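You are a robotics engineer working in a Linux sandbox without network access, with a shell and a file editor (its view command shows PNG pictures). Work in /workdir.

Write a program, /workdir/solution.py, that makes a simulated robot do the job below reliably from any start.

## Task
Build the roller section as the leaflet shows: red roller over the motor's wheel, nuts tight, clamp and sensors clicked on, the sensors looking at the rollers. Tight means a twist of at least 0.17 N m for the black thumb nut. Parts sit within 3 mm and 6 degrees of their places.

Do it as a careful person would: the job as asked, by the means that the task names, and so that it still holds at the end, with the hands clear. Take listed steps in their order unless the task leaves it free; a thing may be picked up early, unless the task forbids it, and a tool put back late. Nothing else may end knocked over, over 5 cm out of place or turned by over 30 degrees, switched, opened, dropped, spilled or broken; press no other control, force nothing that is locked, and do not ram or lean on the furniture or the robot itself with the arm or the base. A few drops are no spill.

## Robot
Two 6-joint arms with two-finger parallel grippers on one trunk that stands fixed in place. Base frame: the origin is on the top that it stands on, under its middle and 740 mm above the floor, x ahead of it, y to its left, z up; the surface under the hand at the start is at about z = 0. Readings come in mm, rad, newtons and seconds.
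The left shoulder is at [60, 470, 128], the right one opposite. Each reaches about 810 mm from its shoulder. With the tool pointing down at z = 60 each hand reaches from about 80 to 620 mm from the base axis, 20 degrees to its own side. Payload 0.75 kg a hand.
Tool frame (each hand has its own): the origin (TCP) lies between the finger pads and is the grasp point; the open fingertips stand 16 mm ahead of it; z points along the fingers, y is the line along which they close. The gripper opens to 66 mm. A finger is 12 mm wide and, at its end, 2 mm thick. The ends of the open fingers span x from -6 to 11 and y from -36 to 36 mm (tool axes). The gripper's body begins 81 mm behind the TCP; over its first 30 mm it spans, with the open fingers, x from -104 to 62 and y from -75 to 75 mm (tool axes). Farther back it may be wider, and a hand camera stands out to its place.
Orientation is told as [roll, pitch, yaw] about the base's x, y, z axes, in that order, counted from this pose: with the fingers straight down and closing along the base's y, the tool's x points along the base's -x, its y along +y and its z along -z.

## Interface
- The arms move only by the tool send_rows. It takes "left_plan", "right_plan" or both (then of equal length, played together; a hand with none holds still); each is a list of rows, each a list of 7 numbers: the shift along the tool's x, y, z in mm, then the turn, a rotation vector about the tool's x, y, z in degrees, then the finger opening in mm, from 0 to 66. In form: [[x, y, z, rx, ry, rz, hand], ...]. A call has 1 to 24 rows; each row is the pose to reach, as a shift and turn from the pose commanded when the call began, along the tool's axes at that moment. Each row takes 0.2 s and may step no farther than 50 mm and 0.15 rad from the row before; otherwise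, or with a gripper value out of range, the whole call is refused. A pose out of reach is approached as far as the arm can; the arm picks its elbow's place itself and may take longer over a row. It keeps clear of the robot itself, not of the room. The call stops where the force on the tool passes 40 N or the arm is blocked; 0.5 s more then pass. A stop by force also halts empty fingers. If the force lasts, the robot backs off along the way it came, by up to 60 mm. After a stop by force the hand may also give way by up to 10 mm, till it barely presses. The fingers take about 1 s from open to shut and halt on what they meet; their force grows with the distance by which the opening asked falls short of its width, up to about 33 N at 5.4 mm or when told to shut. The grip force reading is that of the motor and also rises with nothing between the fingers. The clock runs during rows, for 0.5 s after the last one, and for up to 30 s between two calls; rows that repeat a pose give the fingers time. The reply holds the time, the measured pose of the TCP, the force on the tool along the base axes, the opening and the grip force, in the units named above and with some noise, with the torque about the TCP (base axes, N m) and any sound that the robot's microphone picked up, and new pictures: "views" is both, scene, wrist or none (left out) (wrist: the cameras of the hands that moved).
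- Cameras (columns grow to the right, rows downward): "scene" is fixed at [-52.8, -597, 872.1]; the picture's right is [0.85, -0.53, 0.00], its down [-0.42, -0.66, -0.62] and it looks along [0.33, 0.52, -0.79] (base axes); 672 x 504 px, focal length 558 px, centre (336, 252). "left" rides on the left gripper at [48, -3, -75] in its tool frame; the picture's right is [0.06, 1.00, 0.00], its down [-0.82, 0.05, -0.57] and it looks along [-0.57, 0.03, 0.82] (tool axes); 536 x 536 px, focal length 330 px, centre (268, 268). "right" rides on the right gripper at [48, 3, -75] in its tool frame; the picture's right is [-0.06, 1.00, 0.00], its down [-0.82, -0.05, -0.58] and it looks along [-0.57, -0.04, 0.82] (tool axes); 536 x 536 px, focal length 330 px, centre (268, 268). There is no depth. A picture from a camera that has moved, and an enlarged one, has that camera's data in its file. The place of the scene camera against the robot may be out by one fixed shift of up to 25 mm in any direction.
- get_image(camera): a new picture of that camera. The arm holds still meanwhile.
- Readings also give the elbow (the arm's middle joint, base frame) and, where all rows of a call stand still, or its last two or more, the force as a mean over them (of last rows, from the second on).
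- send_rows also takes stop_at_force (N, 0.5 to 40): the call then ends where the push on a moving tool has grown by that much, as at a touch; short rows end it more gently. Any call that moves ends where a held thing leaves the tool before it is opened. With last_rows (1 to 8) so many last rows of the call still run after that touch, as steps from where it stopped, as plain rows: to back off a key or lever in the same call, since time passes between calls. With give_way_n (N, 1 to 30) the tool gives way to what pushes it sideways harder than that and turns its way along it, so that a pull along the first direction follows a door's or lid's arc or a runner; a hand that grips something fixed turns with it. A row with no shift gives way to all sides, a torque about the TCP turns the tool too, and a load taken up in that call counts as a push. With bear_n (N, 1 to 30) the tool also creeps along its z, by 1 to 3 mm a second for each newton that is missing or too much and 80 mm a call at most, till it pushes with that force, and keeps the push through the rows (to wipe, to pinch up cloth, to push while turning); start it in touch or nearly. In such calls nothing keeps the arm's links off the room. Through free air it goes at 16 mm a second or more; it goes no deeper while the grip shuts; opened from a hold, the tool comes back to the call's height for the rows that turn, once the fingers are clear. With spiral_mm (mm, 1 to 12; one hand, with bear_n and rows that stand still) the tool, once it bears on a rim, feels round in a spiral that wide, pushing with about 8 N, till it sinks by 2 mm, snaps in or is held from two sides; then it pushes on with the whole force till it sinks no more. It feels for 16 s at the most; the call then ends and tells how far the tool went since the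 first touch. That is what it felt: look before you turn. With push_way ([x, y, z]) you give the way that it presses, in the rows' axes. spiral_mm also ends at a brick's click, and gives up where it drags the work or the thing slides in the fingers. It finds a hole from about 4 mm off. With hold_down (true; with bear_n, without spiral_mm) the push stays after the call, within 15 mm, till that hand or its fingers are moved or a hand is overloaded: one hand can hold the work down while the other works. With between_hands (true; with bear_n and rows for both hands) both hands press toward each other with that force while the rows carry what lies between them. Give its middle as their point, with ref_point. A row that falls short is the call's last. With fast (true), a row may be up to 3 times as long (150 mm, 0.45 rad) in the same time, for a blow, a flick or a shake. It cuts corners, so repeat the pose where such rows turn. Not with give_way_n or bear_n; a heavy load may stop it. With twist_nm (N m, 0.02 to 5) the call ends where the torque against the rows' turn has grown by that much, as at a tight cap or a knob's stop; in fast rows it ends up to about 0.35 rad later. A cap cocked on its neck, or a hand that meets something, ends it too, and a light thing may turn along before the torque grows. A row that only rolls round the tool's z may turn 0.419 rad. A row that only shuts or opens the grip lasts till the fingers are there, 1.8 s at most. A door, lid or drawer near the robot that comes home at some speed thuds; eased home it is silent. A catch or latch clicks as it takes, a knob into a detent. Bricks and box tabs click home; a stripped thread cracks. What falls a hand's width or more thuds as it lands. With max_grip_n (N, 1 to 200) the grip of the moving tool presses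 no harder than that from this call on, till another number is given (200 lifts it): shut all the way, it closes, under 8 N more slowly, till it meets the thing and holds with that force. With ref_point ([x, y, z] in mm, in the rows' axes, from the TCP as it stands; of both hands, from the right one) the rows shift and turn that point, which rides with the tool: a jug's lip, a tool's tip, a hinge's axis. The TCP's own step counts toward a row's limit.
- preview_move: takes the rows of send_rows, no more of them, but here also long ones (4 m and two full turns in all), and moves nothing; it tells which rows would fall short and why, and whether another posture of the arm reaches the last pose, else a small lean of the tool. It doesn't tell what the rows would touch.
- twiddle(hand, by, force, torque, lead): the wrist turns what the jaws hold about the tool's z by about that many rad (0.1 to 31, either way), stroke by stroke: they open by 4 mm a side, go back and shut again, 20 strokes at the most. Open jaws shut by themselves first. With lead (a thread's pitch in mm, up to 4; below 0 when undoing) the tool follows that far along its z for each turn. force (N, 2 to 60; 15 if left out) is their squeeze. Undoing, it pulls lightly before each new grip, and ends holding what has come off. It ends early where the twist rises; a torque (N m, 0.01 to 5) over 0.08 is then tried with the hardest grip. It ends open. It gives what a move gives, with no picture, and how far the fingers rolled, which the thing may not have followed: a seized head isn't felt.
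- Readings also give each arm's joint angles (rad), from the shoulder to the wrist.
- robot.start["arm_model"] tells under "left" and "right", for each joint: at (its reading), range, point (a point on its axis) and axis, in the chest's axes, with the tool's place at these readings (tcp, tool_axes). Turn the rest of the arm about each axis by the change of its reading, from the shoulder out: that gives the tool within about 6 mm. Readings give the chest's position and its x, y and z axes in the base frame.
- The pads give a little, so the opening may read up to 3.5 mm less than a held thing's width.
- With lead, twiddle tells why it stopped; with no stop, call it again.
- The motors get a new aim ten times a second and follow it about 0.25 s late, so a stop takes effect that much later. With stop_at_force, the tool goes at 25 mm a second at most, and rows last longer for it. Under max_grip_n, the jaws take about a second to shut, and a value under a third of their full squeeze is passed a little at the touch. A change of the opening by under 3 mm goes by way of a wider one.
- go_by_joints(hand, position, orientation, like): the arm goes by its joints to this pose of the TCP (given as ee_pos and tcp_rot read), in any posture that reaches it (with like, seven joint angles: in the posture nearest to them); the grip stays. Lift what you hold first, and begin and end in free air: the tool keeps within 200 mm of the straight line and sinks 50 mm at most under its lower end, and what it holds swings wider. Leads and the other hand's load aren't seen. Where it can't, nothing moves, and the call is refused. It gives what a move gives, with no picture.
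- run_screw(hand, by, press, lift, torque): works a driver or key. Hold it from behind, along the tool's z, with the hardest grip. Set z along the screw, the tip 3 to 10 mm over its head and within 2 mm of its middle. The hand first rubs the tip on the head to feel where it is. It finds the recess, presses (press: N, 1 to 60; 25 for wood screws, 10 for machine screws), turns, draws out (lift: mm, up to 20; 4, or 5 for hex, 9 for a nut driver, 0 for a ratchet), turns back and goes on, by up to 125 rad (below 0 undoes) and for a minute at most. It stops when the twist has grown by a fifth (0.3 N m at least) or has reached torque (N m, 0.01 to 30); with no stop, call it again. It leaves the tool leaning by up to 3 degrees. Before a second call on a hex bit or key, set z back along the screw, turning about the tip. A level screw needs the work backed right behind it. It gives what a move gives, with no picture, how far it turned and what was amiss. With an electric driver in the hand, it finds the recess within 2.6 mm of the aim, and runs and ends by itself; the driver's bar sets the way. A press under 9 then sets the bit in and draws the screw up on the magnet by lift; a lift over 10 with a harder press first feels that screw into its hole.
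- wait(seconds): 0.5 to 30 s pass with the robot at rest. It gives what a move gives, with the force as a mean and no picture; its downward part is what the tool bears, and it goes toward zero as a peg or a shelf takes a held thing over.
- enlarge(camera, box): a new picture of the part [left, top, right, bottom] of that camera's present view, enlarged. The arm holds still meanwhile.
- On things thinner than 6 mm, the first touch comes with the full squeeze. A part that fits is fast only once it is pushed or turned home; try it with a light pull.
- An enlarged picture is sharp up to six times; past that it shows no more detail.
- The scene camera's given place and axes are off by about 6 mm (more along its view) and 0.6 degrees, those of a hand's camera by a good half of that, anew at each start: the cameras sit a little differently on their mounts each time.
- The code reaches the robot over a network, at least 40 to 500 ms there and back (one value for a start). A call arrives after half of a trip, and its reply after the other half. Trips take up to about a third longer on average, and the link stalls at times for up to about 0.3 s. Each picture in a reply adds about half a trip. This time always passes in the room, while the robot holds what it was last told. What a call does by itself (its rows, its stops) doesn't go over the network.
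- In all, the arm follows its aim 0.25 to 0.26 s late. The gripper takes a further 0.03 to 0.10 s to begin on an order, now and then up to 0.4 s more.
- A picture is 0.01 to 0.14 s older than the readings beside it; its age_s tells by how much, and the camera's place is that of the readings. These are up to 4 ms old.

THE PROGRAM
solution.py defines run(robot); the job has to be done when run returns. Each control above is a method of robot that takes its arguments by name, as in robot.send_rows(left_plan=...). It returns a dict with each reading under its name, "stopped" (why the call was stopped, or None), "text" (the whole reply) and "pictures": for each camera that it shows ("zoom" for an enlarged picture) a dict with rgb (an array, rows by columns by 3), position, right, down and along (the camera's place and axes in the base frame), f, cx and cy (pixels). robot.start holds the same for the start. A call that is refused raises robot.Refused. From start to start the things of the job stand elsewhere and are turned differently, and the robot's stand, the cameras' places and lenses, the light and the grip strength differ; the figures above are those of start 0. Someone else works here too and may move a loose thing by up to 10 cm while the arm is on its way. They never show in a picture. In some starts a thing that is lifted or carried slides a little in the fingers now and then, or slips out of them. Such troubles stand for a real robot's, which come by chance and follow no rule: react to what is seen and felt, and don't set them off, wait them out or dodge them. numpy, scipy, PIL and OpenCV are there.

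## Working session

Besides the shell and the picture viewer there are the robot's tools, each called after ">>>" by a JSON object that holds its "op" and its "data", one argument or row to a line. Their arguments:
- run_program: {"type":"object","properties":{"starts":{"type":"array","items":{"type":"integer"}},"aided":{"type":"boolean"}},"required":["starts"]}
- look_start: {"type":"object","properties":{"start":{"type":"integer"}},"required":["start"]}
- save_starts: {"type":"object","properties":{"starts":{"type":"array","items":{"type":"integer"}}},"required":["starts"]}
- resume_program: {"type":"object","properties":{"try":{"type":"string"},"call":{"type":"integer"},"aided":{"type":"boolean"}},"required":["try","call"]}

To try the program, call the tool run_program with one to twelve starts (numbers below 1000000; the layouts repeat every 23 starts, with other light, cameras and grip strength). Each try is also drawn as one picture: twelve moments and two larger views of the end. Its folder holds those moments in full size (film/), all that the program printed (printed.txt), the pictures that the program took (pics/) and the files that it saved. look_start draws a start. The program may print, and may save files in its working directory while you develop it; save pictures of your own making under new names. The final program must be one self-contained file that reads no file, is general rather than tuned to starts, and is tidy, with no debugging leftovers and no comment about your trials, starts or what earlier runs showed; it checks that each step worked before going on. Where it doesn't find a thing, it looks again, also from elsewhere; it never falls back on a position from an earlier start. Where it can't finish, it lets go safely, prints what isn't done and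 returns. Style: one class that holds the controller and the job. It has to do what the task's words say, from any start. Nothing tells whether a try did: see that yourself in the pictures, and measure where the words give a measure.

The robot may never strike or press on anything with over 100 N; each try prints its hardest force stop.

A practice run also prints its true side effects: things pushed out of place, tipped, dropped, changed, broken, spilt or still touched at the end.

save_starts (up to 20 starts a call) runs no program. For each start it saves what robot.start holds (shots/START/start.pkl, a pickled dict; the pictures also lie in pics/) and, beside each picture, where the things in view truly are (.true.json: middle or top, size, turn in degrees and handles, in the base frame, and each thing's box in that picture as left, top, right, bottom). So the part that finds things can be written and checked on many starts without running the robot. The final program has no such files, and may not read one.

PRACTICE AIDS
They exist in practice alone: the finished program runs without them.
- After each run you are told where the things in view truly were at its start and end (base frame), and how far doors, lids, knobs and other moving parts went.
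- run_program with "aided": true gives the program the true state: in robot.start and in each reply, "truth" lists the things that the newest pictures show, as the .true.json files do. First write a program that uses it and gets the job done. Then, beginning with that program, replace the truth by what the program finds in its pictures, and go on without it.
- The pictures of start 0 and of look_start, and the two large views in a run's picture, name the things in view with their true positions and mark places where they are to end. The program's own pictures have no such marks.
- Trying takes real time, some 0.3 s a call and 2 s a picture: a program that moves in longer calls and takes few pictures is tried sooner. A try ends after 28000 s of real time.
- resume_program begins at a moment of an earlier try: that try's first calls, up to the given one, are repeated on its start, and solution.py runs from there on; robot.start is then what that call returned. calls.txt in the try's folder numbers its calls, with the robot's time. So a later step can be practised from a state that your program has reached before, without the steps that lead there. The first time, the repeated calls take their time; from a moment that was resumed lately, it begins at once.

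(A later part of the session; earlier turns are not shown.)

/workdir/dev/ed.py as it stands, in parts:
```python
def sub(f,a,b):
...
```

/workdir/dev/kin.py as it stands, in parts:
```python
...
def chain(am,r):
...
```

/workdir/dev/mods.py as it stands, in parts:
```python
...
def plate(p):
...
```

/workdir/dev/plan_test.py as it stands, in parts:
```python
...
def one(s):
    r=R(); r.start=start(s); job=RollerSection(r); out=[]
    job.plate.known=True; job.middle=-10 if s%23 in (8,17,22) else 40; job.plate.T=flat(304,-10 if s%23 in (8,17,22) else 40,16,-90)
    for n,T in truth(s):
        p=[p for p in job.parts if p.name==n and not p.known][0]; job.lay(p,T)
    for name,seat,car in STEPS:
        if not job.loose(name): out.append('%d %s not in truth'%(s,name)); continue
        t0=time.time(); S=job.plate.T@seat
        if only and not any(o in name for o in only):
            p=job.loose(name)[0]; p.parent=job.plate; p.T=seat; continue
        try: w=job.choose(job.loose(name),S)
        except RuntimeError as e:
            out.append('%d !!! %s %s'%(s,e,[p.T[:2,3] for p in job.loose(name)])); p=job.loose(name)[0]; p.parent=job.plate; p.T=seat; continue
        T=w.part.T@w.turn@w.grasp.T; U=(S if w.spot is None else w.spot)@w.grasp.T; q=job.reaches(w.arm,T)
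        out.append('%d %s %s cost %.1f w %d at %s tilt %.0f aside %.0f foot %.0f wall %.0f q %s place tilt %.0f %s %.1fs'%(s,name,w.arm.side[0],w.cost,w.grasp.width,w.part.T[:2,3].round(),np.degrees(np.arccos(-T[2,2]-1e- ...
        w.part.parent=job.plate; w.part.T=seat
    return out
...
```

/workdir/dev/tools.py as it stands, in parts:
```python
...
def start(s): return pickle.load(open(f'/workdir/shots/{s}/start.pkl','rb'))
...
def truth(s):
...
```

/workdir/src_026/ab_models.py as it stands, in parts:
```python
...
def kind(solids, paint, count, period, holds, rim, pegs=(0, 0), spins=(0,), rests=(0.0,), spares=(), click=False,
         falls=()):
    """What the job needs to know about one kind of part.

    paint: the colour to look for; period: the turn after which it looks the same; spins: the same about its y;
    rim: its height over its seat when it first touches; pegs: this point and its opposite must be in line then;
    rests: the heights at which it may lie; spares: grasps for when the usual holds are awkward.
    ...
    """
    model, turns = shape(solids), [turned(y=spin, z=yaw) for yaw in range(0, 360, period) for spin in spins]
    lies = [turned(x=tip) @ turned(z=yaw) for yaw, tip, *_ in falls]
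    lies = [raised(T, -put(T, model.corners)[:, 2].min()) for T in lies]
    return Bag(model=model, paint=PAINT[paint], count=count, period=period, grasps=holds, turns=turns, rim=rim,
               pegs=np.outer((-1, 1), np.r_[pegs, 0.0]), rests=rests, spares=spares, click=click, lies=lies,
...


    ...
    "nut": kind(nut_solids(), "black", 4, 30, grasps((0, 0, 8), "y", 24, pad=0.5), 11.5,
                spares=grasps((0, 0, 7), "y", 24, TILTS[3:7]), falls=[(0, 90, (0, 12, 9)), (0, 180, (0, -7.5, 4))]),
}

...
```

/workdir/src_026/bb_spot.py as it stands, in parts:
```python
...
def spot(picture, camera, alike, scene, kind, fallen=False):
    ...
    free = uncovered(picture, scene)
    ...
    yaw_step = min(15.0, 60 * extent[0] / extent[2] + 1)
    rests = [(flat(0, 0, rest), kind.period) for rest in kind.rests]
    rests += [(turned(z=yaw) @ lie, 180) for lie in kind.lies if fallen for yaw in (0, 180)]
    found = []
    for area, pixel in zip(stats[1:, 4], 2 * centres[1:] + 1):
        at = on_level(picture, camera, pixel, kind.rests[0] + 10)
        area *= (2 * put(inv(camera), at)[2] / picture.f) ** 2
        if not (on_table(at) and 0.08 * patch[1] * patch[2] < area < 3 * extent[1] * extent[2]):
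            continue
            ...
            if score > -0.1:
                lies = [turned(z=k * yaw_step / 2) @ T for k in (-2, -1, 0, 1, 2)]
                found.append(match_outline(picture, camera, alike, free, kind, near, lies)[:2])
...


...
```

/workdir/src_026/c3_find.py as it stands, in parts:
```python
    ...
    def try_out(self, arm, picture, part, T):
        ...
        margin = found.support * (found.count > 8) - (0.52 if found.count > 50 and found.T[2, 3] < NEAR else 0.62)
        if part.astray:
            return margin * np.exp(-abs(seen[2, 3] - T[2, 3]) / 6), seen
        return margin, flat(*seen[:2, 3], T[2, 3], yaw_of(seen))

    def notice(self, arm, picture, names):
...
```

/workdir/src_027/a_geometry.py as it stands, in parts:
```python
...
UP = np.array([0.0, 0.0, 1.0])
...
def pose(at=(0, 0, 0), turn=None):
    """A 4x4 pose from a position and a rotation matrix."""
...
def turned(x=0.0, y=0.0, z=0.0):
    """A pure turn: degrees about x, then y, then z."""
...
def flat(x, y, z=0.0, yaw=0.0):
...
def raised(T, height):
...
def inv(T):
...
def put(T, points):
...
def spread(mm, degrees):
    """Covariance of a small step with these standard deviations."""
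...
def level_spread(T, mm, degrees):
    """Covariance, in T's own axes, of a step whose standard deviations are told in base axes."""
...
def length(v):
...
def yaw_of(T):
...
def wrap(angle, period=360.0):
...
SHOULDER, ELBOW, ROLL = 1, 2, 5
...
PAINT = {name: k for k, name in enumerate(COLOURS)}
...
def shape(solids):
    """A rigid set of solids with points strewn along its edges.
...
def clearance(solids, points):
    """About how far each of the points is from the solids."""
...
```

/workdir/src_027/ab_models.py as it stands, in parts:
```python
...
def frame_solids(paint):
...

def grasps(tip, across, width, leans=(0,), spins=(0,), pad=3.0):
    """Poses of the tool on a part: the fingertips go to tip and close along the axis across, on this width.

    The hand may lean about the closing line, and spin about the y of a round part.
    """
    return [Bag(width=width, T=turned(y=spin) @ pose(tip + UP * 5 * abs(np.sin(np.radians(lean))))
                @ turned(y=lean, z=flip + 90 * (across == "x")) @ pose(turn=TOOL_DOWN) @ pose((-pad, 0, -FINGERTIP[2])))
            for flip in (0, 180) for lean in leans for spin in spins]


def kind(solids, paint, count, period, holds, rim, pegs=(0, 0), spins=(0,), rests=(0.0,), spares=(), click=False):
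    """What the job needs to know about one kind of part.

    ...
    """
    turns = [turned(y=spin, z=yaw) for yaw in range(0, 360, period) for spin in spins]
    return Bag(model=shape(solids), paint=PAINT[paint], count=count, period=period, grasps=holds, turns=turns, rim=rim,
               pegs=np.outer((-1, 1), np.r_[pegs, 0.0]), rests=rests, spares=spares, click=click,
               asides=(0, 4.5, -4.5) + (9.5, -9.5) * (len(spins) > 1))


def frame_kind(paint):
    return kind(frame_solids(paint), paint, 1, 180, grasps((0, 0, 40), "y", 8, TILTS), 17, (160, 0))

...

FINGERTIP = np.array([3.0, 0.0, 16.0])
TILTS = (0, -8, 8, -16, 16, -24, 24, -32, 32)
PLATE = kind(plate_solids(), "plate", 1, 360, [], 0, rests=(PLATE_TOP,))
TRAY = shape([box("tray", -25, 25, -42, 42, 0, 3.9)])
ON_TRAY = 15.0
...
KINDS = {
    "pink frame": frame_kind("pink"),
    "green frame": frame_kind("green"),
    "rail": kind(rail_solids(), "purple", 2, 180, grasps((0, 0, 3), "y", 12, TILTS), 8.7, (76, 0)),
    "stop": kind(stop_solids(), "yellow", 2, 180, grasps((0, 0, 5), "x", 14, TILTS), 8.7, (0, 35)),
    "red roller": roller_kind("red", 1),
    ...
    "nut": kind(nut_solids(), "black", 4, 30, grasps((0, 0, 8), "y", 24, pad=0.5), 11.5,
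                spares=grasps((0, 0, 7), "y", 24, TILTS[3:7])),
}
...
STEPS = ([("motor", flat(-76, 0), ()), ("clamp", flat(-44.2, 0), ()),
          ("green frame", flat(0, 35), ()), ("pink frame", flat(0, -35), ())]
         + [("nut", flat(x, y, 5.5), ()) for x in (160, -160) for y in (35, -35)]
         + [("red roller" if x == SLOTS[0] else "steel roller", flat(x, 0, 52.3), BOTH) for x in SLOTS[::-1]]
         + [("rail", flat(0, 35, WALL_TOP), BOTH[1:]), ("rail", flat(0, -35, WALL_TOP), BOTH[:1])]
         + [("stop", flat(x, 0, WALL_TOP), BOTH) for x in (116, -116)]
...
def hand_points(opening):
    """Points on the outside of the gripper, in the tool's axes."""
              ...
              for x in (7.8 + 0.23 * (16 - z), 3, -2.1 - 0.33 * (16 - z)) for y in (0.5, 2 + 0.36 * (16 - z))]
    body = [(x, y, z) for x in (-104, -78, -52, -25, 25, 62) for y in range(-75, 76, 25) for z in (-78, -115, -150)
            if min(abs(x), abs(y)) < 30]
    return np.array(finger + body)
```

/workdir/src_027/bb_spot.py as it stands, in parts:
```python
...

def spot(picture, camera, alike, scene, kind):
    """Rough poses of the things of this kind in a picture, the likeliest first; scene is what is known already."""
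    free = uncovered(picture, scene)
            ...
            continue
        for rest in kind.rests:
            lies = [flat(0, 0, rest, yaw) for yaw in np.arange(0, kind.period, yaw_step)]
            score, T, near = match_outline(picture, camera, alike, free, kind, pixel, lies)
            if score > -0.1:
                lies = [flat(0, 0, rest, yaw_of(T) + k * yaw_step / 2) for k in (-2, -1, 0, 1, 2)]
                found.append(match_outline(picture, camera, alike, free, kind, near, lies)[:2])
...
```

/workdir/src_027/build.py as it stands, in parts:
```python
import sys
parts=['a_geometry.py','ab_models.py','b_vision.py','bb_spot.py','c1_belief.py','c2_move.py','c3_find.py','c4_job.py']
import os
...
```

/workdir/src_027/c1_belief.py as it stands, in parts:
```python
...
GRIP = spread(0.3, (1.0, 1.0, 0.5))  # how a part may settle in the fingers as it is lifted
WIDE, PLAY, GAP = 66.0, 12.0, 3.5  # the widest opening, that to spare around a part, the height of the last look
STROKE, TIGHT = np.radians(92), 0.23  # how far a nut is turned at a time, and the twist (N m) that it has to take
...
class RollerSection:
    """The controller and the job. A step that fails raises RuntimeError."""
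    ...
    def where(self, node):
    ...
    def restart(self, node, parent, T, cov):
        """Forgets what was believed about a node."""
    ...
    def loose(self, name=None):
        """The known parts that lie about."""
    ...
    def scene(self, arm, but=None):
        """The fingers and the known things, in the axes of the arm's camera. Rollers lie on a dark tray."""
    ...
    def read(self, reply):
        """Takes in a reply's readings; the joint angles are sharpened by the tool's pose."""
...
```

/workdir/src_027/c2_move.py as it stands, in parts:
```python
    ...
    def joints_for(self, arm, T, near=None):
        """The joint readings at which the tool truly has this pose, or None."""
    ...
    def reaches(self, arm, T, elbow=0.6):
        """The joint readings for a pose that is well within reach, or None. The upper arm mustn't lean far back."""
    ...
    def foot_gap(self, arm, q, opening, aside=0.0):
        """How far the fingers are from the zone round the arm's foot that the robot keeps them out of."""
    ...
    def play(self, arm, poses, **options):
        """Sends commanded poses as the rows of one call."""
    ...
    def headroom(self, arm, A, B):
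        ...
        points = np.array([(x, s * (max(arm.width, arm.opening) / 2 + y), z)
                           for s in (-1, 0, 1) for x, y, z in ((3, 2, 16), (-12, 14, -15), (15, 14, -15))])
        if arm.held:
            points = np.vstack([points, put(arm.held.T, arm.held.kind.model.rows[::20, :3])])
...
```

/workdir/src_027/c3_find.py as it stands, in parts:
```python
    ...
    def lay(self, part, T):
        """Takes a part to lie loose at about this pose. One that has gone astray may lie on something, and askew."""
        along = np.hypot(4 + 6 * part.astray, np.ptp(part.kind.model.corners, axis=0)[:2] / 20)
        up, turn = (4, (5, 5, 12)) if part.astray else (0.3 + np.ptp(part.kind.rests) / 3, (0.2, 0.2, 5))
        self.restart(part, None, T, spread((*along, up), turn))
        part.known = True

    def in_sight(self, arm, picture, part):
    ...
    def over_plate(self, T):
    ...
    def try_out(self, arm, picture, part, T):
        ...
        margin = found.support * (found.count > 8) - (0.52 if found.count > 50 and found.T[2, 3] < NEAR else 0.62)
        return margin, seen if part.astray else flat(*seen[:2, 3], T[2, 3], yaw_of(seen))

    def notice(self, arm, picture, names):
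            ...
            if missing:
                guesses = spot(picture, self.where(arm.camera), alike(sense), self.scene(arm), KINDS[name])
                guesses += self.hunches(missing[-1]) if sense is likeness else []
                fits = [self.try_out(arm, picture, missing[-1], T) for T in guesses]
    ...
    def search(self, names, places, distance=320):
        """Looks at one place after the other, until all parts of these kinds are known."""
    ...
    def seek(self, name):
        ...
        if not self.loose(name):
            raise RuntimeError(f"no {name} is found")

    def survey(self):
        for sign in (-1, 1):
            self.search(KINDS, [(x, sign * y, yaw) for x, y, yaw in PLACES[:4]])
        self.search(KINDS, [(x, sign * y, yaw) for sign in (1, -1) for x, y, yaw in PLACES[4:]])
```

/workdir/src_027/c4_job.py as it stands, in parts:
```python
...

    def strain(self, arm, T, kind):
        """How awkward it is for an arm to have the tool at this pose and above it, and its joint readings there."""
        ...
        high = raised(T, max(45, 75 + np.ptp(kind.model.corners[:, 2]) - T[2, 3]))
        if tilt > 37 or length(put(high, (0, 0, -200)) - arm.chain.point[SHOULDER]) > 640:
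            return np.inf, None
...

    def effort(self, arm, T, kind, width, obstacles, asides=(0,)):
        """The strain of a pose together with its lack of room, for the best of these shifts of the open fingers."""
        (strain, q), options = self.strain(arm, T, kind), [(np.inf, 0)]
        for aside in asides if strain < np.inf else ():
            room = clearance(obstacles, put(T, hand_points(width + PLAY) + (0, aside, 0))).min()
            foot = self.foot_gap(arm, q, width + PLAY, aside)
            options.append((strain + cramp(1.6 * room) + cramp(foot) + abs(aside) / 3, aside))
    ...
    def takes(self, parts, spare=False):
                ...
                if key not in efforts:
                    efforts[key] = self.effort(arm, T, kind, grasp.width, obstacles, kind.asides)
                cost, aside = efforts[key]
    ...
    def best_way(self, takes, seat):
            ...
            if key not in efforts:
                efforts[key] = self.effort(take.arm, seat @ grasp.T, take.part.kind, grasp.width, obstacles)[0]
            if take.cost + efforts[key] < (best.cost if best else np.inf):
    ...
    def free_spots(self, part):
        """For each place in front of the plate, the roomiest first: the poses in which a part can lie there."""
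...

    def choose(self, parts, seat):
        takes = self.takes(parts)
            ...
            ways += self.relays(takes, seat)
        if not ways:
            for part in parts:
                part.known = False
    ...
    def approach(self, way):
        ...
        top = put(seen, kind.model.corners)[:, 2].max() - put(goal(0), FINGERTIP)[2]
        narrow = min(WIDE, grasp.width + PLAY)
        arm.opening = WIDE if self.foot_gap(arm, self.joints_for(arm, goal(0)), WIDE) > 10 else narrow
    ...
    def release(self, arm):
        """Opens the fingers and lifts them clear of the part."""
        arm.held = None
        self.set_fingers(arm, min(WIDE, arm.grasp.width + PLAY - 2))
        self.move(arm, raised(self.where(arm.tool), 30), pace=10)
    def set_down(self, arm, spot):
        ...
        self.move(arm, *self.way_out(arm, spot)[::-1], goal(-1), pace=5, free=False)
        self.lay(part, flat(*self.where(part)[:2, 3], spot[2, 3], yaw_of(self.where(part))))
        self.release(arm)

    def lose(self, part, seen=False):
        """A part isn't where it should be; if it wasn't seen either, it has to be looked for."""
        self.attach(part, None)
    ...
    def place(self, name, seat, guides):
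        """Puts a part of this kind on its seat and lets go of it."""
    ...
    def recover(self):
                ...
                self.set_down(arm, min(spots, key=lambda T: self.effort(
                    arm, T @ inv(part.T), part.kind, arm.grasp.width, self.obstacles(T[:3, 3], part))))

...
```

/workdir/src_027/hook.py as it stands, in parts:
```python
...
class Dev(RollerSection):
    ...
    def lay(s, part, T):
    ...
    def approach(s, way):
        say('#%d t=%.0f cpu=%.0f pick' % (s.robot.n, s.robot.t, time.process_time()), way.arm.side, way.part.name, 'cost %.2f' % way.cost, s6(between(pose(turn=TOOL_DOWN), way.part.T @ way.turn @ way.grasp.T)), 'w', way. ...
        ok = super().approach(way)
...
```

View /tmp/a.png

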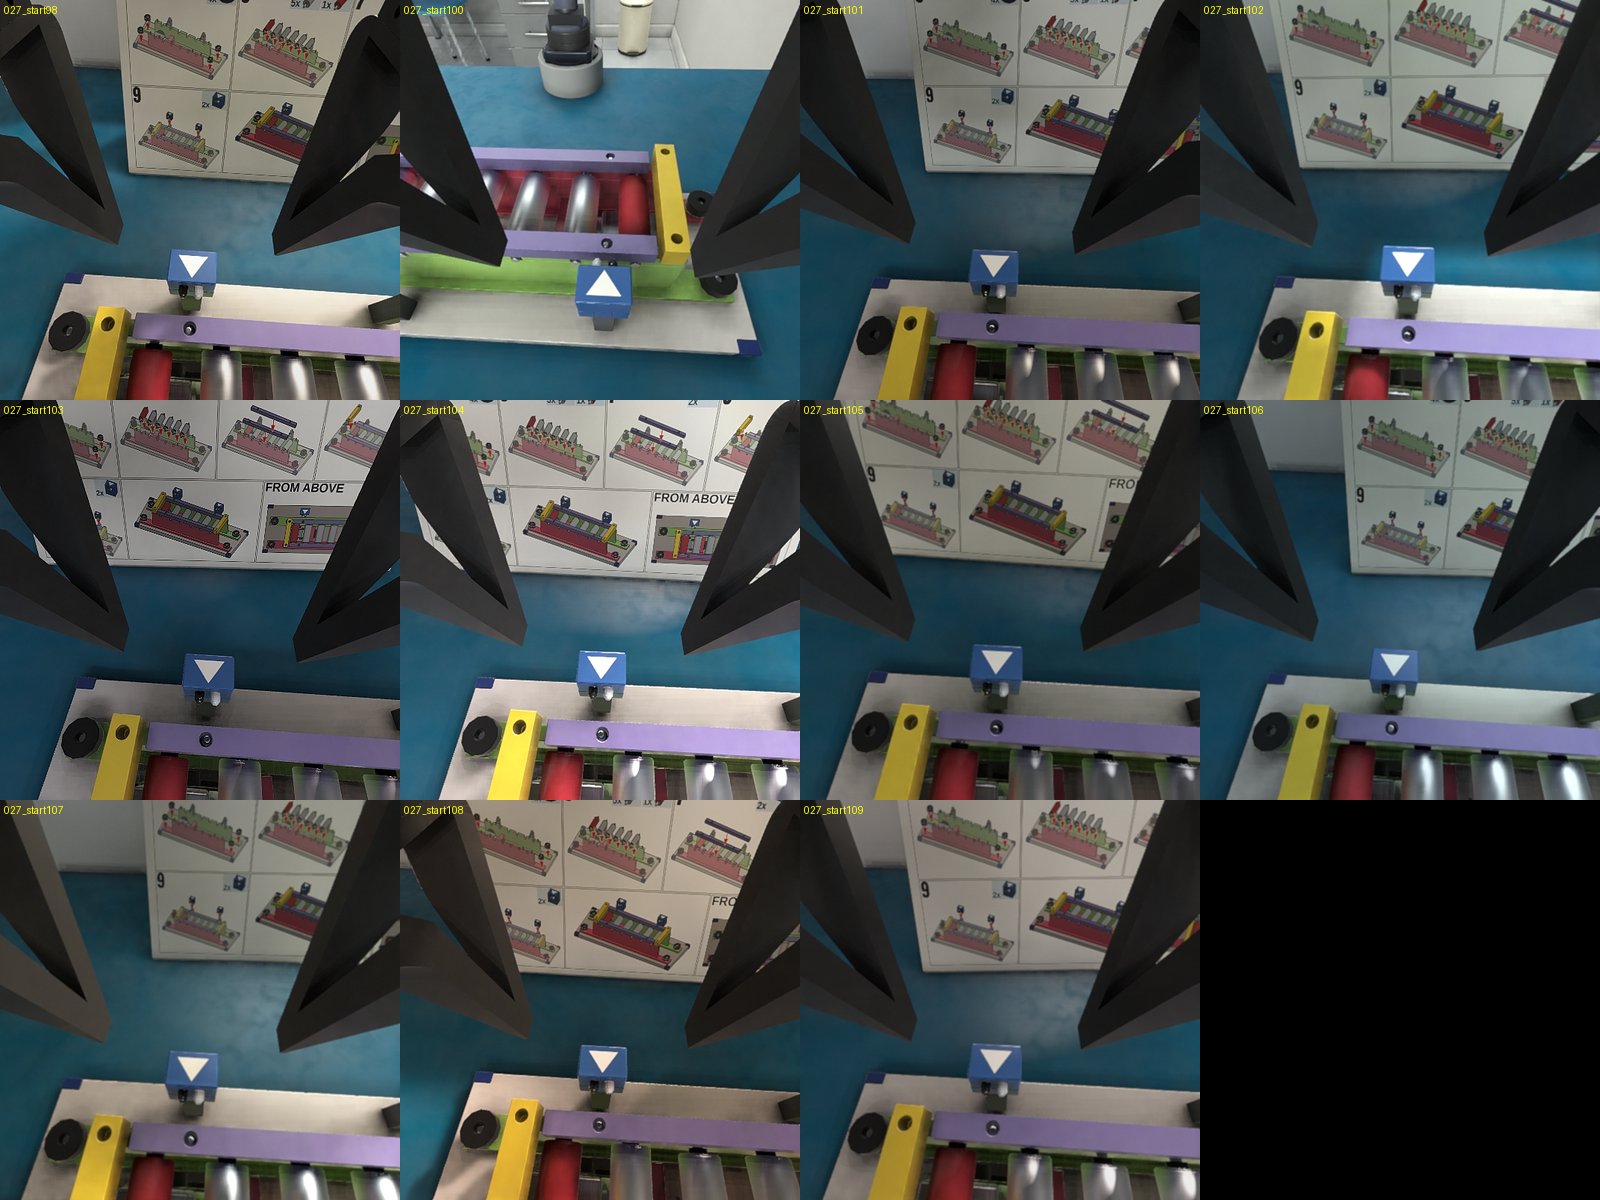

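View /tmp/b.png

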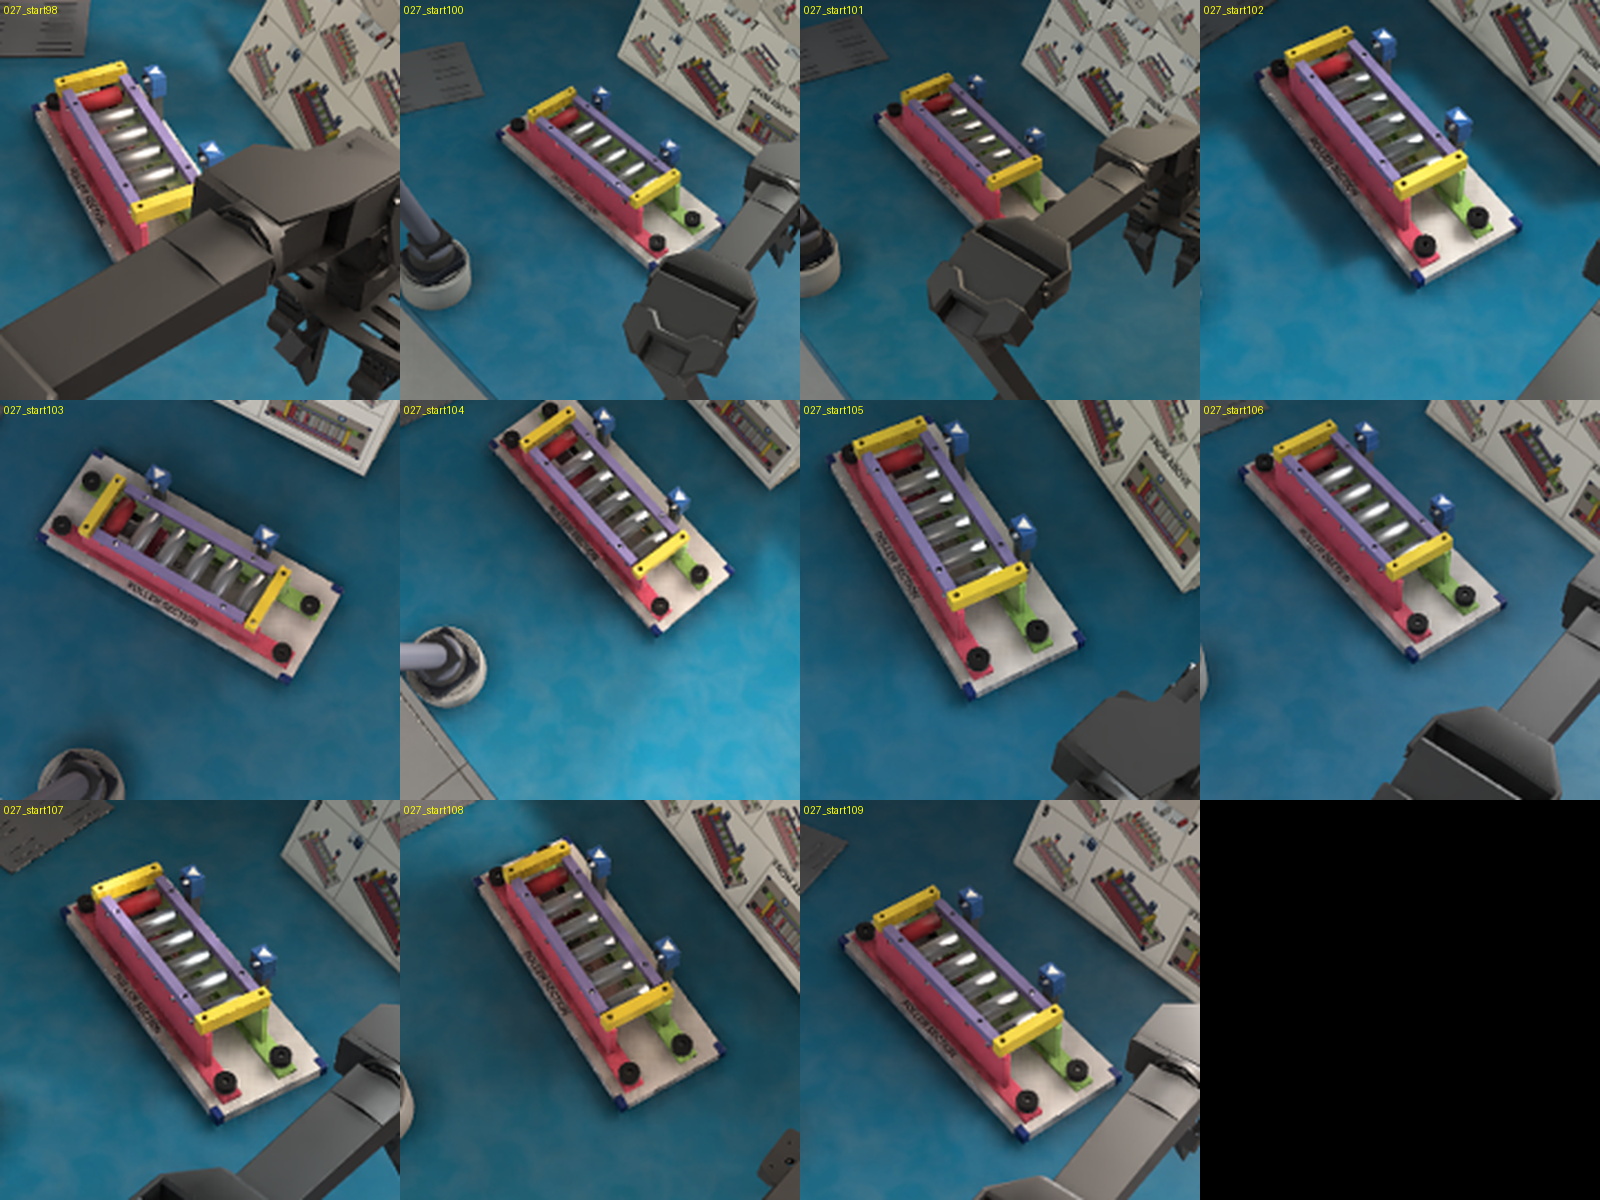

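```bash
cd /workdir; cat > /tmp/e.py <<'EOF'
from ed import sub
# ---- models
sub('ab_models.py','''def grasps(tip, across, width, leans=(0,), spins=(0,), pad=3.0):''','''def grasps(tip, across, width, leans=(0,), spins=(0,), pad=3.0, play=12.0):''')
sub('ab_models.py','''    The hand may lean about the closing line, and spin about the y of a round part.
    """
    return [Bag(width=width, T=turned(y=spin) @ pose(tip + UP * 5 * abs(np.sin(np.radians(lean))))
''','''    The hand may lean about the closing line, and spin about the y of a round part. It comes down wider by the play.
    """
    return [Bag(width=width, play=play, T=turned(y=spin) @ pose(tip + UP * 5 * abs(np.sin(np.radians(lean))))
''')
sub('ab_models.py','''def kind(solids, paint, count, period, holds, rim, pegs=(0, 0), spins=(0,), rests=(0.0,), spares=(), click=False):''',
'''def fall(model, tipped, tip, width, play):
    """How a part lies when it has tipped about its x, the grasps on it then, and how they put it down again.

    That is nearly a quarter turn nearer to standing; the part rocks the rest of the way.
    """
    lie, next_lie = (turned(x=angle) for angle in (tipped, 10 + 90 * (tipped > 135)))
    lie, next_lie = (raised(T, -put(T, model.corners)[:, 2].min()) for T in (lie, next_lie))
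    holds = [Bag(**vars(grasp) | dict(T=inv(lie) @ grasp.T))
             for grasp in grasps(tip, "x", width, (27, -27, 35, -35), play=play) if grasp.T[1, 2] > 0]
    return Bag(lie=lie, next_lie=next_lie, grasps=holds)


def kind(solids, paint, count, period, holds, rim, pegs=(0, 0), spins=(0,), rests=(0.0,), spares=(), click=False,
         falls=()):''')
sub('ab_models.py','''    turns = [turned(y=spin, z=yaw) for yaw in range(0, 360, period) for spin in spins]
    return Bag(model=shape(solids), paint=PAINT[paint], count=count, period=period, grasps=holds, turns=turns, rim=rim,
               pegs=np.outer((-1, 1), np.r_[pegs, 0.0]), rests=rests, spares=spares, click=click,
               asides=''','''    model, turns = shape(solids), [turned(y=spin, z=yaw) for yaw in range(0, 360, period) for spin in spins]
    return Bag(model=model, paint=PAINT[paint], count=count, period=period, grasps=holds, turns=turns, rim=rim,
               pegs=np.outer((-1, 1), np.r_[pegs, 0.0]), rests=rests, spares=spares, click=click,
               falls=[fall(model, *how) for how in falls], asides=''')
sub('ab_models.py','''    return kind(frame_solids(paint), paint, 1, 180, grasps((0, 0, 40), "y", 8, TILTS), 17, (160, 0))''',
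'''    """A frame that lies on its side is gripped by the tooth between its middle slots."""
    return kind(frame_solids(paint), paint, 1, 180, grasps((0, 0, 40), "y", 8, TILTS), 17, (160, 0),
                falls=[(98.3, (0, -55, 0.3), 31, 2.8)])''')
sub('ab_models.py','''spares=grasps((0, 0, 7), "y", 24, TILTS[3:7])),''','''spares=grasps((0, 0, 7), "y", 24, TILTS[3:7]),
                falls=[(90, (0, -6.5, 4), 24, 12), (180, (0, 3, 1.5), 24, 12)]),''')
sub('ab_models.py','''FINGERTIP = np.array([3.0, 0.0, 16.0])
''','''FINGERTIP = np.array([3.0, 0.0, 16.0])
PALM = np.array([(x, y, z) for x in (-104, -78, -52, -25, 25, 62) for y in range(-75, 76, 25) for z in (-78, -115, -150)
                 if min(abs(x), abs(y)) < 30])  # points on the gripper's body
''')
sub('ab_models.py','''    body = [(x, y, z) for x in (-104, -78, -52, -25, 25, 62) for y in range(-75, 76, 25) for z in (-78, -115, -150)
            if min(abs(x), abs(y)) < 30]
    return np.array(finger + body)''','''    return np.vstack([finger, PALM])''')
sub('c1_belief.py','WIDE, PLAY, GAP = 66.0, 12.0, 3.5  # the widest opening, that to spare around a part, the height of the last look',
 'WIDE, GAP = 66.0, 3.5  # the widest opening, and the height over a seat\'s rim from which the last look is taken\nLEAN, STEEP = 37, 62  # how far the hand may lean (degrees): as a rule, and to stand a fallen part up')
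# ---- spotting
sub('bb_spot.py','''def spot(picture, camera, alike, scene, kind):
    """Rough poses of the things of this kind in a picture, the likeliest first; scene is what is known already."""''',
'''def spot(picture, camera, alike, scene, kind, lost=()):
    """Rough poses of the things of this kind in a picture, the likeliest first.

    The scene is what is known already. Near the places where one was lost, it may have fallen over.
    """''')
sub('bb_spot.py','''        for rest in kind.rests:
            lies = [flat(0, 0, rest, yaw) for yaw in np.arange(0, kind.period, yaw_step)]
''','''        rests = [(flat(0, 0, rest), kind.period) for rest in kind.rests]
        if any(length(at[:2] - place[:2]) < 200 for place in lost):
            rests += [(turned(z=yaw) @ fall.lie, 180) for fall in kind.falls for yaw in (0, 180)]
        for rest, period in rests:
            lies = [turned(z=yaw) @ rest for yaw in np.arange(0, period, yaw_step)]
''')
sub('bb_spot.py','lies = [flat(0, 0, rest, yaw_of(T) + k * yaw_step / 2) for k','lies = [turned(z=k * yaw_step / 2) @ T for k')
sub('c3_find.py','''        along = np.hypot(4 + 6 * part.astray, np.ptp(part.kind.model.corners, axis=0)[:2] / 20)
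        up, turn = (4, (5, 5, 12)) if part.astray else (0.3 + np.ptp(part.kind.rests) / 3, (0.2, 0.2, 5))
        self.restart(part, None, T, spread((*along, up), turn))
''','''        up, turn = (4, (5, 5, 12)) if part.astray else (0.3 + np.ptp(part.kind.rests) / 3, (0.2, 0.2, 5))
        level, along = 4 + 6 * part.astray, np.ptp(part.kind.model.corners, axis=0) * (0.05, 0.05, 0)
        self.restart(part, None, T, level_spread(T, (level, level, up), turn) + spread(along, 0))
''')
sub('c3_find.py','''        return margin, seen if part.astray else flat(*seen[:2, 3], T[2, 3], yaw_of(seen))
''','''        if part.astray:
            return margin * np.exp(-abs(seen[2, 3] - T[2, 3]) / 6), seen
        return margin, flat(*seen[:2, 3], T[2, 3], yaw_of(seen))
''')
sub('c3_find.py','''                guesses = spot(picture, self.where(arm.camera), alike(sense), self.scene(arm), KINDS[name])
''','''                lost = [part.T[:3, 3] for part in missing if part.astray]
                guesses = spot(picture, self.where(arm.camera), alike(sense), self.scene(arm), KINDS[name], lost)
''')
sub('c3_find.py','''            raise RuntimeError(f"no {name} is found")
''','''            raise RuntimeError(f"no {name} is found")
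        for part in self.loose(name):
            if part.astray and part.kind.falls and not self.over_plate(part.T):  # a close look tells how it lies
                part.known = False
                self.search([name], [(*part.T[:2, 3], yaw) for yaw in (0, 60)], 190)
                part.known = True
''')
# ---- moving
sub('c2_move.py','''                           for s in (-1, 0, 1) for x, y, z in ((3, 2, 16), (-12, 14, -15), (15, 14, -15))])
''','''                           for s in (-1, 0, 1) for x, y, z in ((3, 2, 16), (-12, 14, -15), (15, 14, -15))] + [*PALM])
''')
# ---- planning
sub('c4_job.py','''    def strain(self, arm, T, kind):''','''    def strain(self, arm, T, kind, lean):''')
sub('c4_job.py','''        if tilt > 37 or length(put(high, (0, 0, -200)) - arm.chain.point[SHOULDER]) > 640:''',
'''        stretch = length(put(high, (0, 0, -200)) - arm.chain.point[SHOULDER])
        if tilt > lean or stretch > 640 or put(T, PALM)[:, 2].min() < 10:''')
sub('c4_job.py','''    def effort(self, arm, T, kind, width, obstacles, asides=(0,)):''','''    def effort(self, arm, T, kind, grasp, obstacles, asides=(0,), lean=LEAN):''')
sub('c4_job.py','self.strain(arm, T, kind), [(np.inf, 0)]','self.strain(arm, T, kind, lean), [(np.inf, 0)]')
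sub('c4_job.py','hand_points(width + PLAY)','hand_points(grasp.width + grasp.play)')
sub('c4_job.py','self.foot_gap(arm, q, width + PLAY, aside)','self.foot_gap(arm, q, grasp.width + grasp.play, aside)')
sub('c4_job.py','self.effort(arm, T, kind, grasp.width, obstacles, kind.asides)','self.effort(arm, T, kind, grasp, obstacles, kind.asides)')
sub('c4_job.py','take.part.kind, grasp.width, obstacles)[0]','take.part.kind, grasp, obstacles)[0]')
sub('c4_job.py','part.kind, arm.grasp.width, self.obstacles','part.kind, arm.grasp, self.obstacles')
sub('c4_job.py','narrow = min(WIDE, grasp.width + PLAY)','narrow = grasp.width + grasp.play')
sub('c4_job.py','min(WIDE, arm.grasp.width + PLAY - 2))','arm.grasp.width + min(10, arm.grasp.play))')
sub('c4_job.py','''    def choose(self, parts, seat):''','''    def rightings(self, part):
        """Ways to lift a part that has fallen over, turn it back and put it down in front of the plate."""
        kind, found = part.kind, []
        takes = [(arm, fall, grasp) for fall in kind.falls if fall.lie[2, :3] @ part.T[2, :3] > 0.9
                 for arm in self.arms for grasp in fall.grasps]
        for arm, fall, grasp in takes:
            cost = self.effort(arm, part.T @ grasp.T, kind, grasp, self.obstacles(part.T[:3, 3], part), lean=STEEP)[0]
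            for spots in itertools.islice(self.free_spots(part), 8 * (cost < np.inf)):
                obstacles = spots and self.obstacles(spots[0][:3, 3], part)
                for spot, turn in itertools.product(spots, kind.turns):
                    spot = spot @ turn @ fall.next_lie
                    swing = abs(wrap(yaw_of(spot) - yaw_of(part.T), 360)) / 60
                    total = cost + swing + self.effort(arm, spot @ grasp.T, kind, grasp, obstacles, lean=STEEP)[0]
                    found.append(Bag(cost=total, arm=arm, part=part, turn=np.eye(4), grasp=grasp, aside=0, spot=spot))
        return [way for way in found if way.cost < np.inf]

    def choose(self, parts, seat):''')
sub('c4_job.py','''        if not ways:
            for part in parts:''','''        ways = ways or [way for part in parts for way in self.rightings(part)]
        if not ways:
            for part in parts:''')
sub('c4_job.py','''        self.lay(part, flat(*self.where(part)[:2, 3], spot[2, 3], yaw_of(self.where(part))))
        self.release(arm)
''','''        self.lay(part, flat(*self.where(part)[:2, 3], spot[2, 3], yaw_of(self.where(part))))
        if spot[2, 2] < 1:
            self.lose(part)
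        self.release(arm)
''')
sub('hook.py',", way.spare)",", getattr(way, 'spare', 'RIGHTING'))")
EOF
PYTHONPATH=/workdir/dev python /tmp/e.py; grep -n "PLAY" src/[a-c]*.py; grep -n -A8 "^def level_spread\|^def yaw_of\|^def wrap" src/a_geometry.py; sed -i 's/w.grasp.width+PLAY/w.grasp.width+w.grasp.play/' dev/plan_test.py; cd src; python build.py
cat > ../dev/t110.py <<'EOF'
from tools import *
class R: pass
def job_for(s, mounted):
    r=R(); r.start=start(s); job=RollerSection(r)
    job.plate.known=True; job.middle=-10 if s%23 in (8,17,22) else 40; job.plate.T=flat(304,job.middle,16,-90)
    for n,T in truth(s):
        p=[p for p in job.parts if p.name==n and not p.known][0]; job.lay(p,T)
    for name,seat,car in STEPS[:mounted]:
        if job.loose(name): p=job.loose(name)[0]; p.parent=job.plate; p.T=seat
    return job
tilt=lambda T: np.degrees(np.arccos(np.clip(-T[2,2],-1,1)))
for s,name,m,cases in ((7,'pink frame',3,[(462,238,-94,0),(462,238,86,0),(440,200,-80,0),(200,100,-90,0),(150,0,90,0)]),(7,'green frame',2,[(470,-140,-90,0),(440,-140,90,0),(430,-100,100,0),(470,-60,-90,0)]),
                       (7,'nut',7,[(400,-250,y,k) for y in (0,60,120,180,240,300) for k in (0,1)]+[(180,0,30,0),(430,100,30,0)])):
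    for x,y,yaw,k in cases:
        job=job_for(s,m); p=job.loose(name)[0]; p.astray=True; job.lay(p,flat(x,y,0,yaw)@p.kind.falls[k].lie); t0=time.time()
        try: w=job.choose([p],job.plate.T@STEPS[m][1])
        except RuntimeError as e: print(name,x,y,yaw,k,e); continue
        T=p.T@w.grasp.T; U=w.spot@w.grasp.T
        print(name,x,y,yaw,k,w.arm.side,'cost %.1f'%w.cost,'tilt %.0f cam %s q %s'%(tilt(T),'up' if T[2,0]>0 else 'down',job.reaches(w.arm,T)),'-> %s yaw %.0f tilt %.0f q %s palm %.0f'%(w.spot[:2,3].round(),yaw_of(w.spot),tilt(U),job.reaches(w.arm,U),put(U,PALM)[:,2].min()),'%.1fs'%(time.time()-t0))
print(job.arms[0].chain.limits)
EOF
cd ../dev; timeout 280 python t110.py
```

```text
90:def level_spread(T, mm, degrees):
91-    """Covariance, in T's own axes, of a step whose standard deviations are told in base axes."""
92-    A = adjoint(pose(turn=T[:3, :3].T))
93-    return A @ spread(mm, degrees) @ A.T
94-
95-
96-def length(v):
97-    return np.linalg.norm(v, axis=-1)
98-
--
104:def yaw_of(T):
105-    return np.degrees(np.arctan2(T[1, 0], T[0, 0]))
106-
107-
108:def wrap(angle, period=360.0):
109-    return (angle + period / 2) % period - period / 2
110-
111-
112-# ----------------------------------------------------------------------------------------- arms
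113-JOINTS = [0, 1, 3, 4, 5, 6]
114-SHOULDER, ELBOW, ROLL = 1, 2, 5
115-
116-
pink frame 462 238 -94 0 the pink frame is out of reach
pink frame 462 238 86 0 the pink frame is out of reach
pink frame 440 200 -80 0 the pink frame is out of reach
pink frame 200 100 -90 0 left cost 6.0 tilt 27 cam up q [ 1.61  0.31  2.   -0.59  0.95 -1.15] -> [135.   0.] yaw -90 tilt 61 q [ 1.08  0.82  1.18  0.9   1.75 -2.19] palm 50 2.0s
pink frame 150 0 90 0 left cost 7.6 tilt 35 cam down q [ 1.06  0.82  1.12  0.52  1.54 -2.19] -> [135.  60.] yaw 60 tilt 53 q [ 1.77  0.25  2.15 -1.29  0.91 -0.95] palm 27 1.9s
green frame 470 -140 -90 0 right cost 6.5 tilt 35 cam down q [ 0.95  0.42  1.86 -0.86  0.67  1.59] -> [135.   0.] yaw -90 tilt 53 q [1.1  0.77 1.21 0.8  1.67 0.97] palm 27 0.8s
green frame 440 -140 90 0 the green frame is out of reach
green frame 430 -100 100 0 the green frame is out of reach
green frame 470 -60 -90 0 right cost 9.8 tilt 35 cam down q [ 1.05  0.6   1.53 -0.74  0.83  1.52] -> [135.   0.] yaw -90 tilt 53 q [1.1  0.77 1.21 0.8  1.67 0.97] palm 27 0.8sTraceback (most recent call last):
  File "/workdir/dev/t110.py", line 15, in <module>
    job=job_for(s,m); p=job.loose(name)[0]; p.astray=True; job.lay(p,flat(x,y,0,yaw)@p.kind.falls[k].lie); t0=time.time()
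                        ~~~~~~~~~~~~~~~^^^
IndexError: list index out of range
```

```bash
cd /workdir/dev; cat > t111.py <<'EOF'
exec(open('t110.py').read().split("for s,name,m,cases")[0])
print(job_for(7,0).arms[0].chain.limits.T)
for s,name,m,cases in ((7,'pink frame',3,[(462,238,-94,0),(462,238,86,0),(440,200,-80,0)]),(7,'green frame',2,[(470,-140,-90,0),(440,-140,90,0),(430,-100,100,0)])):
    for x,y,yaw,k in cases:
        job=job_for(s,m); p=job.loose(name)[0]; p.astray=True; f=p.kind.falls[k]; job.lay(p,flat(x,y,0,yaw)@f.lie)
        obs=job.obstacles(p.T[:3,3],p); print(name,x,y,yaw)
        for arm in job.arms:
            for g in f.grasps:
                T=p.T@g.T; pts=put(T,hand_points(34)); c=clearance(obs,pts)
                print('  ',arm.side,'tip',put(T,FINGERTIP).round(),'tilt %.0f cam %s'%(tilt(T),'up' if T[2,0]>0 else 'down'),'q',job.joints_for(arm,T),'strain %.1f'%job.strain(arm,T,p.kind,62)[0],'room %.0f'%c.min(),pts[c.argmin()].round(),'palm %.0f'%put(T,PALM)[:,2].min())
EOF
timeout 200 python t111.py
```

```text
[[-3.05 -1.82  0.03 -3.05 -1.83 -3.05]
 [ 3.05  1.22  3.11  3.05  2.2   3.05]]
pink frame 462 238 -94
   left tip [407. 242.   3.] tilt 27 cam down q [ 0.72  0.22  2.13 -0.63  0.49  1.17] strain 1.6 room -3 [399. 260.   7.] palm 60
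   left tip [407. 242.   3.] tilt 35 cam down q [ 0.77  0.21  2.22 -1.07  0.43  1.63] strain 2.3 room -3 [398. 260.   6.] palm 46
   left tip [407. 242.   3.] tilt 27 cam up q [ 0.73  0.22  2.15 -0.65  0.48 -1.94] strain 2.1 room -4 [398. 260.   6.] palm 38
   left tip [407. 242.   3.] tilt 35 cam up q [ 0.78  0.21  2.24 -1.11  0.43 -1.46] strain 2.2 room -4 [397. 260.   5.] palm 19
   right tip [407. 242.   3.] tilt 27 cam down q None strain inf room -3 [399. 260.   7.] palm 60
   right tip [407. 242.   3.] tilt 35 cam down q None strain inf room -3 [398. 260.   6.] palm 46
   right tip [407. 242.   3.] tilt 27 cam up q None strain inf room -4 [398. 260.   6.] palm 38
   right tip [407. 242.   3.] tilt 35 cam up q None strain inf room -4 [397. 260.   5.] palm 19
pink frame 462 238 86
   left tip [517. 234.   3.] tilt 27 cam down q None strain inf room -53 [627. 201.  93.] palm 60
   left tip [517. 234.   3.] tilt 35 cam down q None strain inf room -48 [625. 151. 127.] palm 46
   left tip [517. 234.   3.] tilt 27 cam up q None strain inf room -53 [623. 202.  94.] palm 38
   left tip [517. 234.   3.] tilt 35 cam up q None strain inf room -52 [613. 202.  94.] palm 19
   right tip [517. 234.   3.] tilt 27 cam down q None strain inf room -53 [627. 201.  93.] palm 60
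   right tip [517. 234.   3.] tilt 35 cam down q None strain inf room -48 [625. 151. 127.] palm 46
   right tip [517. 234.   3.] tilt 27 cam up q None strain inf room -53 [623. 202.  94.] palm 38
   right tip [517. 234.   3.] tilt 35 cam up q None strain inf room -52 [613. 202.  94.] palm 19
pink frame 440 200 -80
   left tip [386. 190.   3.] tilt 27 cam down q [ 0.91  0.32  1.97 -0.65  0.73  1.54] strain 1.8 room -6 [378. 211.  10.] palm 60
   left tip [386. 190.   3.] tilt 35 cam down q [ 0.97  0.32  2.03 -0.9   0.73  1.82] strain 2.4 room -6 [377. 211.  10.] palm 46
   left tip [386. 190.   3.] tilt 27 cam up q [ 0.92  0.32  1.98 -0.66  0.72 -1.57] strain 1.8 room -6 [378. 211.  10.] palm 38
   left tip [386. 190.   3.] tilt 35 cam up q [ 0.98  0.33  2.04 -0.91  0.73 -1.3 ] strain 2.1 room -6 [377. 211.  10.] palm 19
   right tip [386. 190.   3.] tilt 27 cam down q None strain inf room -6 [378. 211.  10.] palm 60
   right tip [386. 190.   3.] tilt 35 cam down q None strain inf room -6 [377. 211.  10.] palm 46
   right tip [386. 190.   3.] tilt 27 cam up q None strain inf room -6 [378. 211.  10.] palm 38
   right tip [386. 190.   3.] tilt 35 cam up q None strain inf room -6 [377. 211.  10.] palm 19
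green frame 470 -140 -90
   left tip [ 415. -140.    3.] tilt 27 cam down q None strain inf room 10 [ 394. -122.   20.] palm 60
   left tip [ 415. -140.    3.] tilt 35 cam down q None strain inf room 7 [ 386. -122.   23.] palm 46
   left tip [ 415. -140.    3.] tilt 27 cam up q None strain inf room 8 [ 392. -122.   19.] palm 38
   left tip [ 415. -140.    3.] tilt 35 cam up q None strain inf room 3 [ 273. -115.   19.] palm 19
   right tip [ 415. -140.    3.] tilt 27 cam down q [ 0.9   0.43  1.78 -0.58  0.71  1.3 ] strain 1.7 room 10 [ 394. -122.   20.] palm 60
   right tip [ 415. -140.    3.] tilt 35 cam down q [ 0.95  0.42  1.86 -0.86  0.67  1.59] strain 2.3 room 7 [ 386. -122.   23.] palm 46
   right tip [ 415. -140.    3.] tilt 27 cam up q [ 0.91  0.43  1.8  -0.59  0.7  -1.81] strain 2.0 room 8 [ 392. -122.   19.] palm 38
   right tip [ 415. -140.    3.] tilt 35 cam up q [ 0.96  0.42  1.87 -0.87  0.66 -1.52] strain 2.2 room 3 [ 273. -115.   19.] palm 19
green frame 440 -140 90
   left tip [ 495. -140.    3.] tilt 27 cam down q None strain inf room -48 [ 590. -115.   60.] palm 60
   left tip [ 495. -140.    3.] tilt 35 cam down q None strain inf room -60 [ 618. -115.   77.] palm 46
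   left tip [ 495. -140.    3.] tilt 27 cam up q None strain inf room -55 [ 627. -115.   83.] palm 38
   left tip [ 495. -140.    3.] tilt 35 cam up q None strain inf room -60 [ 615. -115.   79.] palm 19
   right tip [ 495. -140.    3.] tilt 27 cam down q None strain inf room -48 [ 590. -115.   60.] palm 60
   right tip [ 495. -140.    3.] tilt 35 cam down q None strain inf room -60 [ 618. -115.   77.] palm 46
   right tip [ 495. -140.    3.] tilt 27 cam up q None strain inf room -55 [ 627. -115.   83.] palm 38
   right tip [ 495. -140.    3.] tilt 35 cam up q None strain inf room -60 [ 615. -115.   79.] palm 19
green frame 430 -100 100
   left tip [484. -90.   3.] tilt 27 cam down q None strain inf room -41 [582. -99.  60.] palm 60
   left tip [484. -90.   3.] tilt 35 cam down q None strain inf room -58 [610. -94.  77.] palm 46
   left tip [484. -90.   3.] tilt 27 cam up q None strain inf room -62 [618. -92.  83.] palm 38
   left tip [484. -90.   3.] tilt 35 cam up q None strain inf room -64 [619. -41.  64.] palm 19
   right tip [484. -90.   3.] tilt 27 cam down q None strain inf room -41 [582. -99.  60.] palm 60
   right tip [484. -90.   3.] tilt 35 cam down q None strain inf room -58 [610. -94.  77.] palm 46
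   right tip [484. -90.   3.] tilt 27 cam up q None strain inf room -62 [618. -92.  83.] palm 38
   right tip [484. -90.   3.] tilt 35 cam up q None strain inf room -64 [619. -41.  64.] palm 19
```

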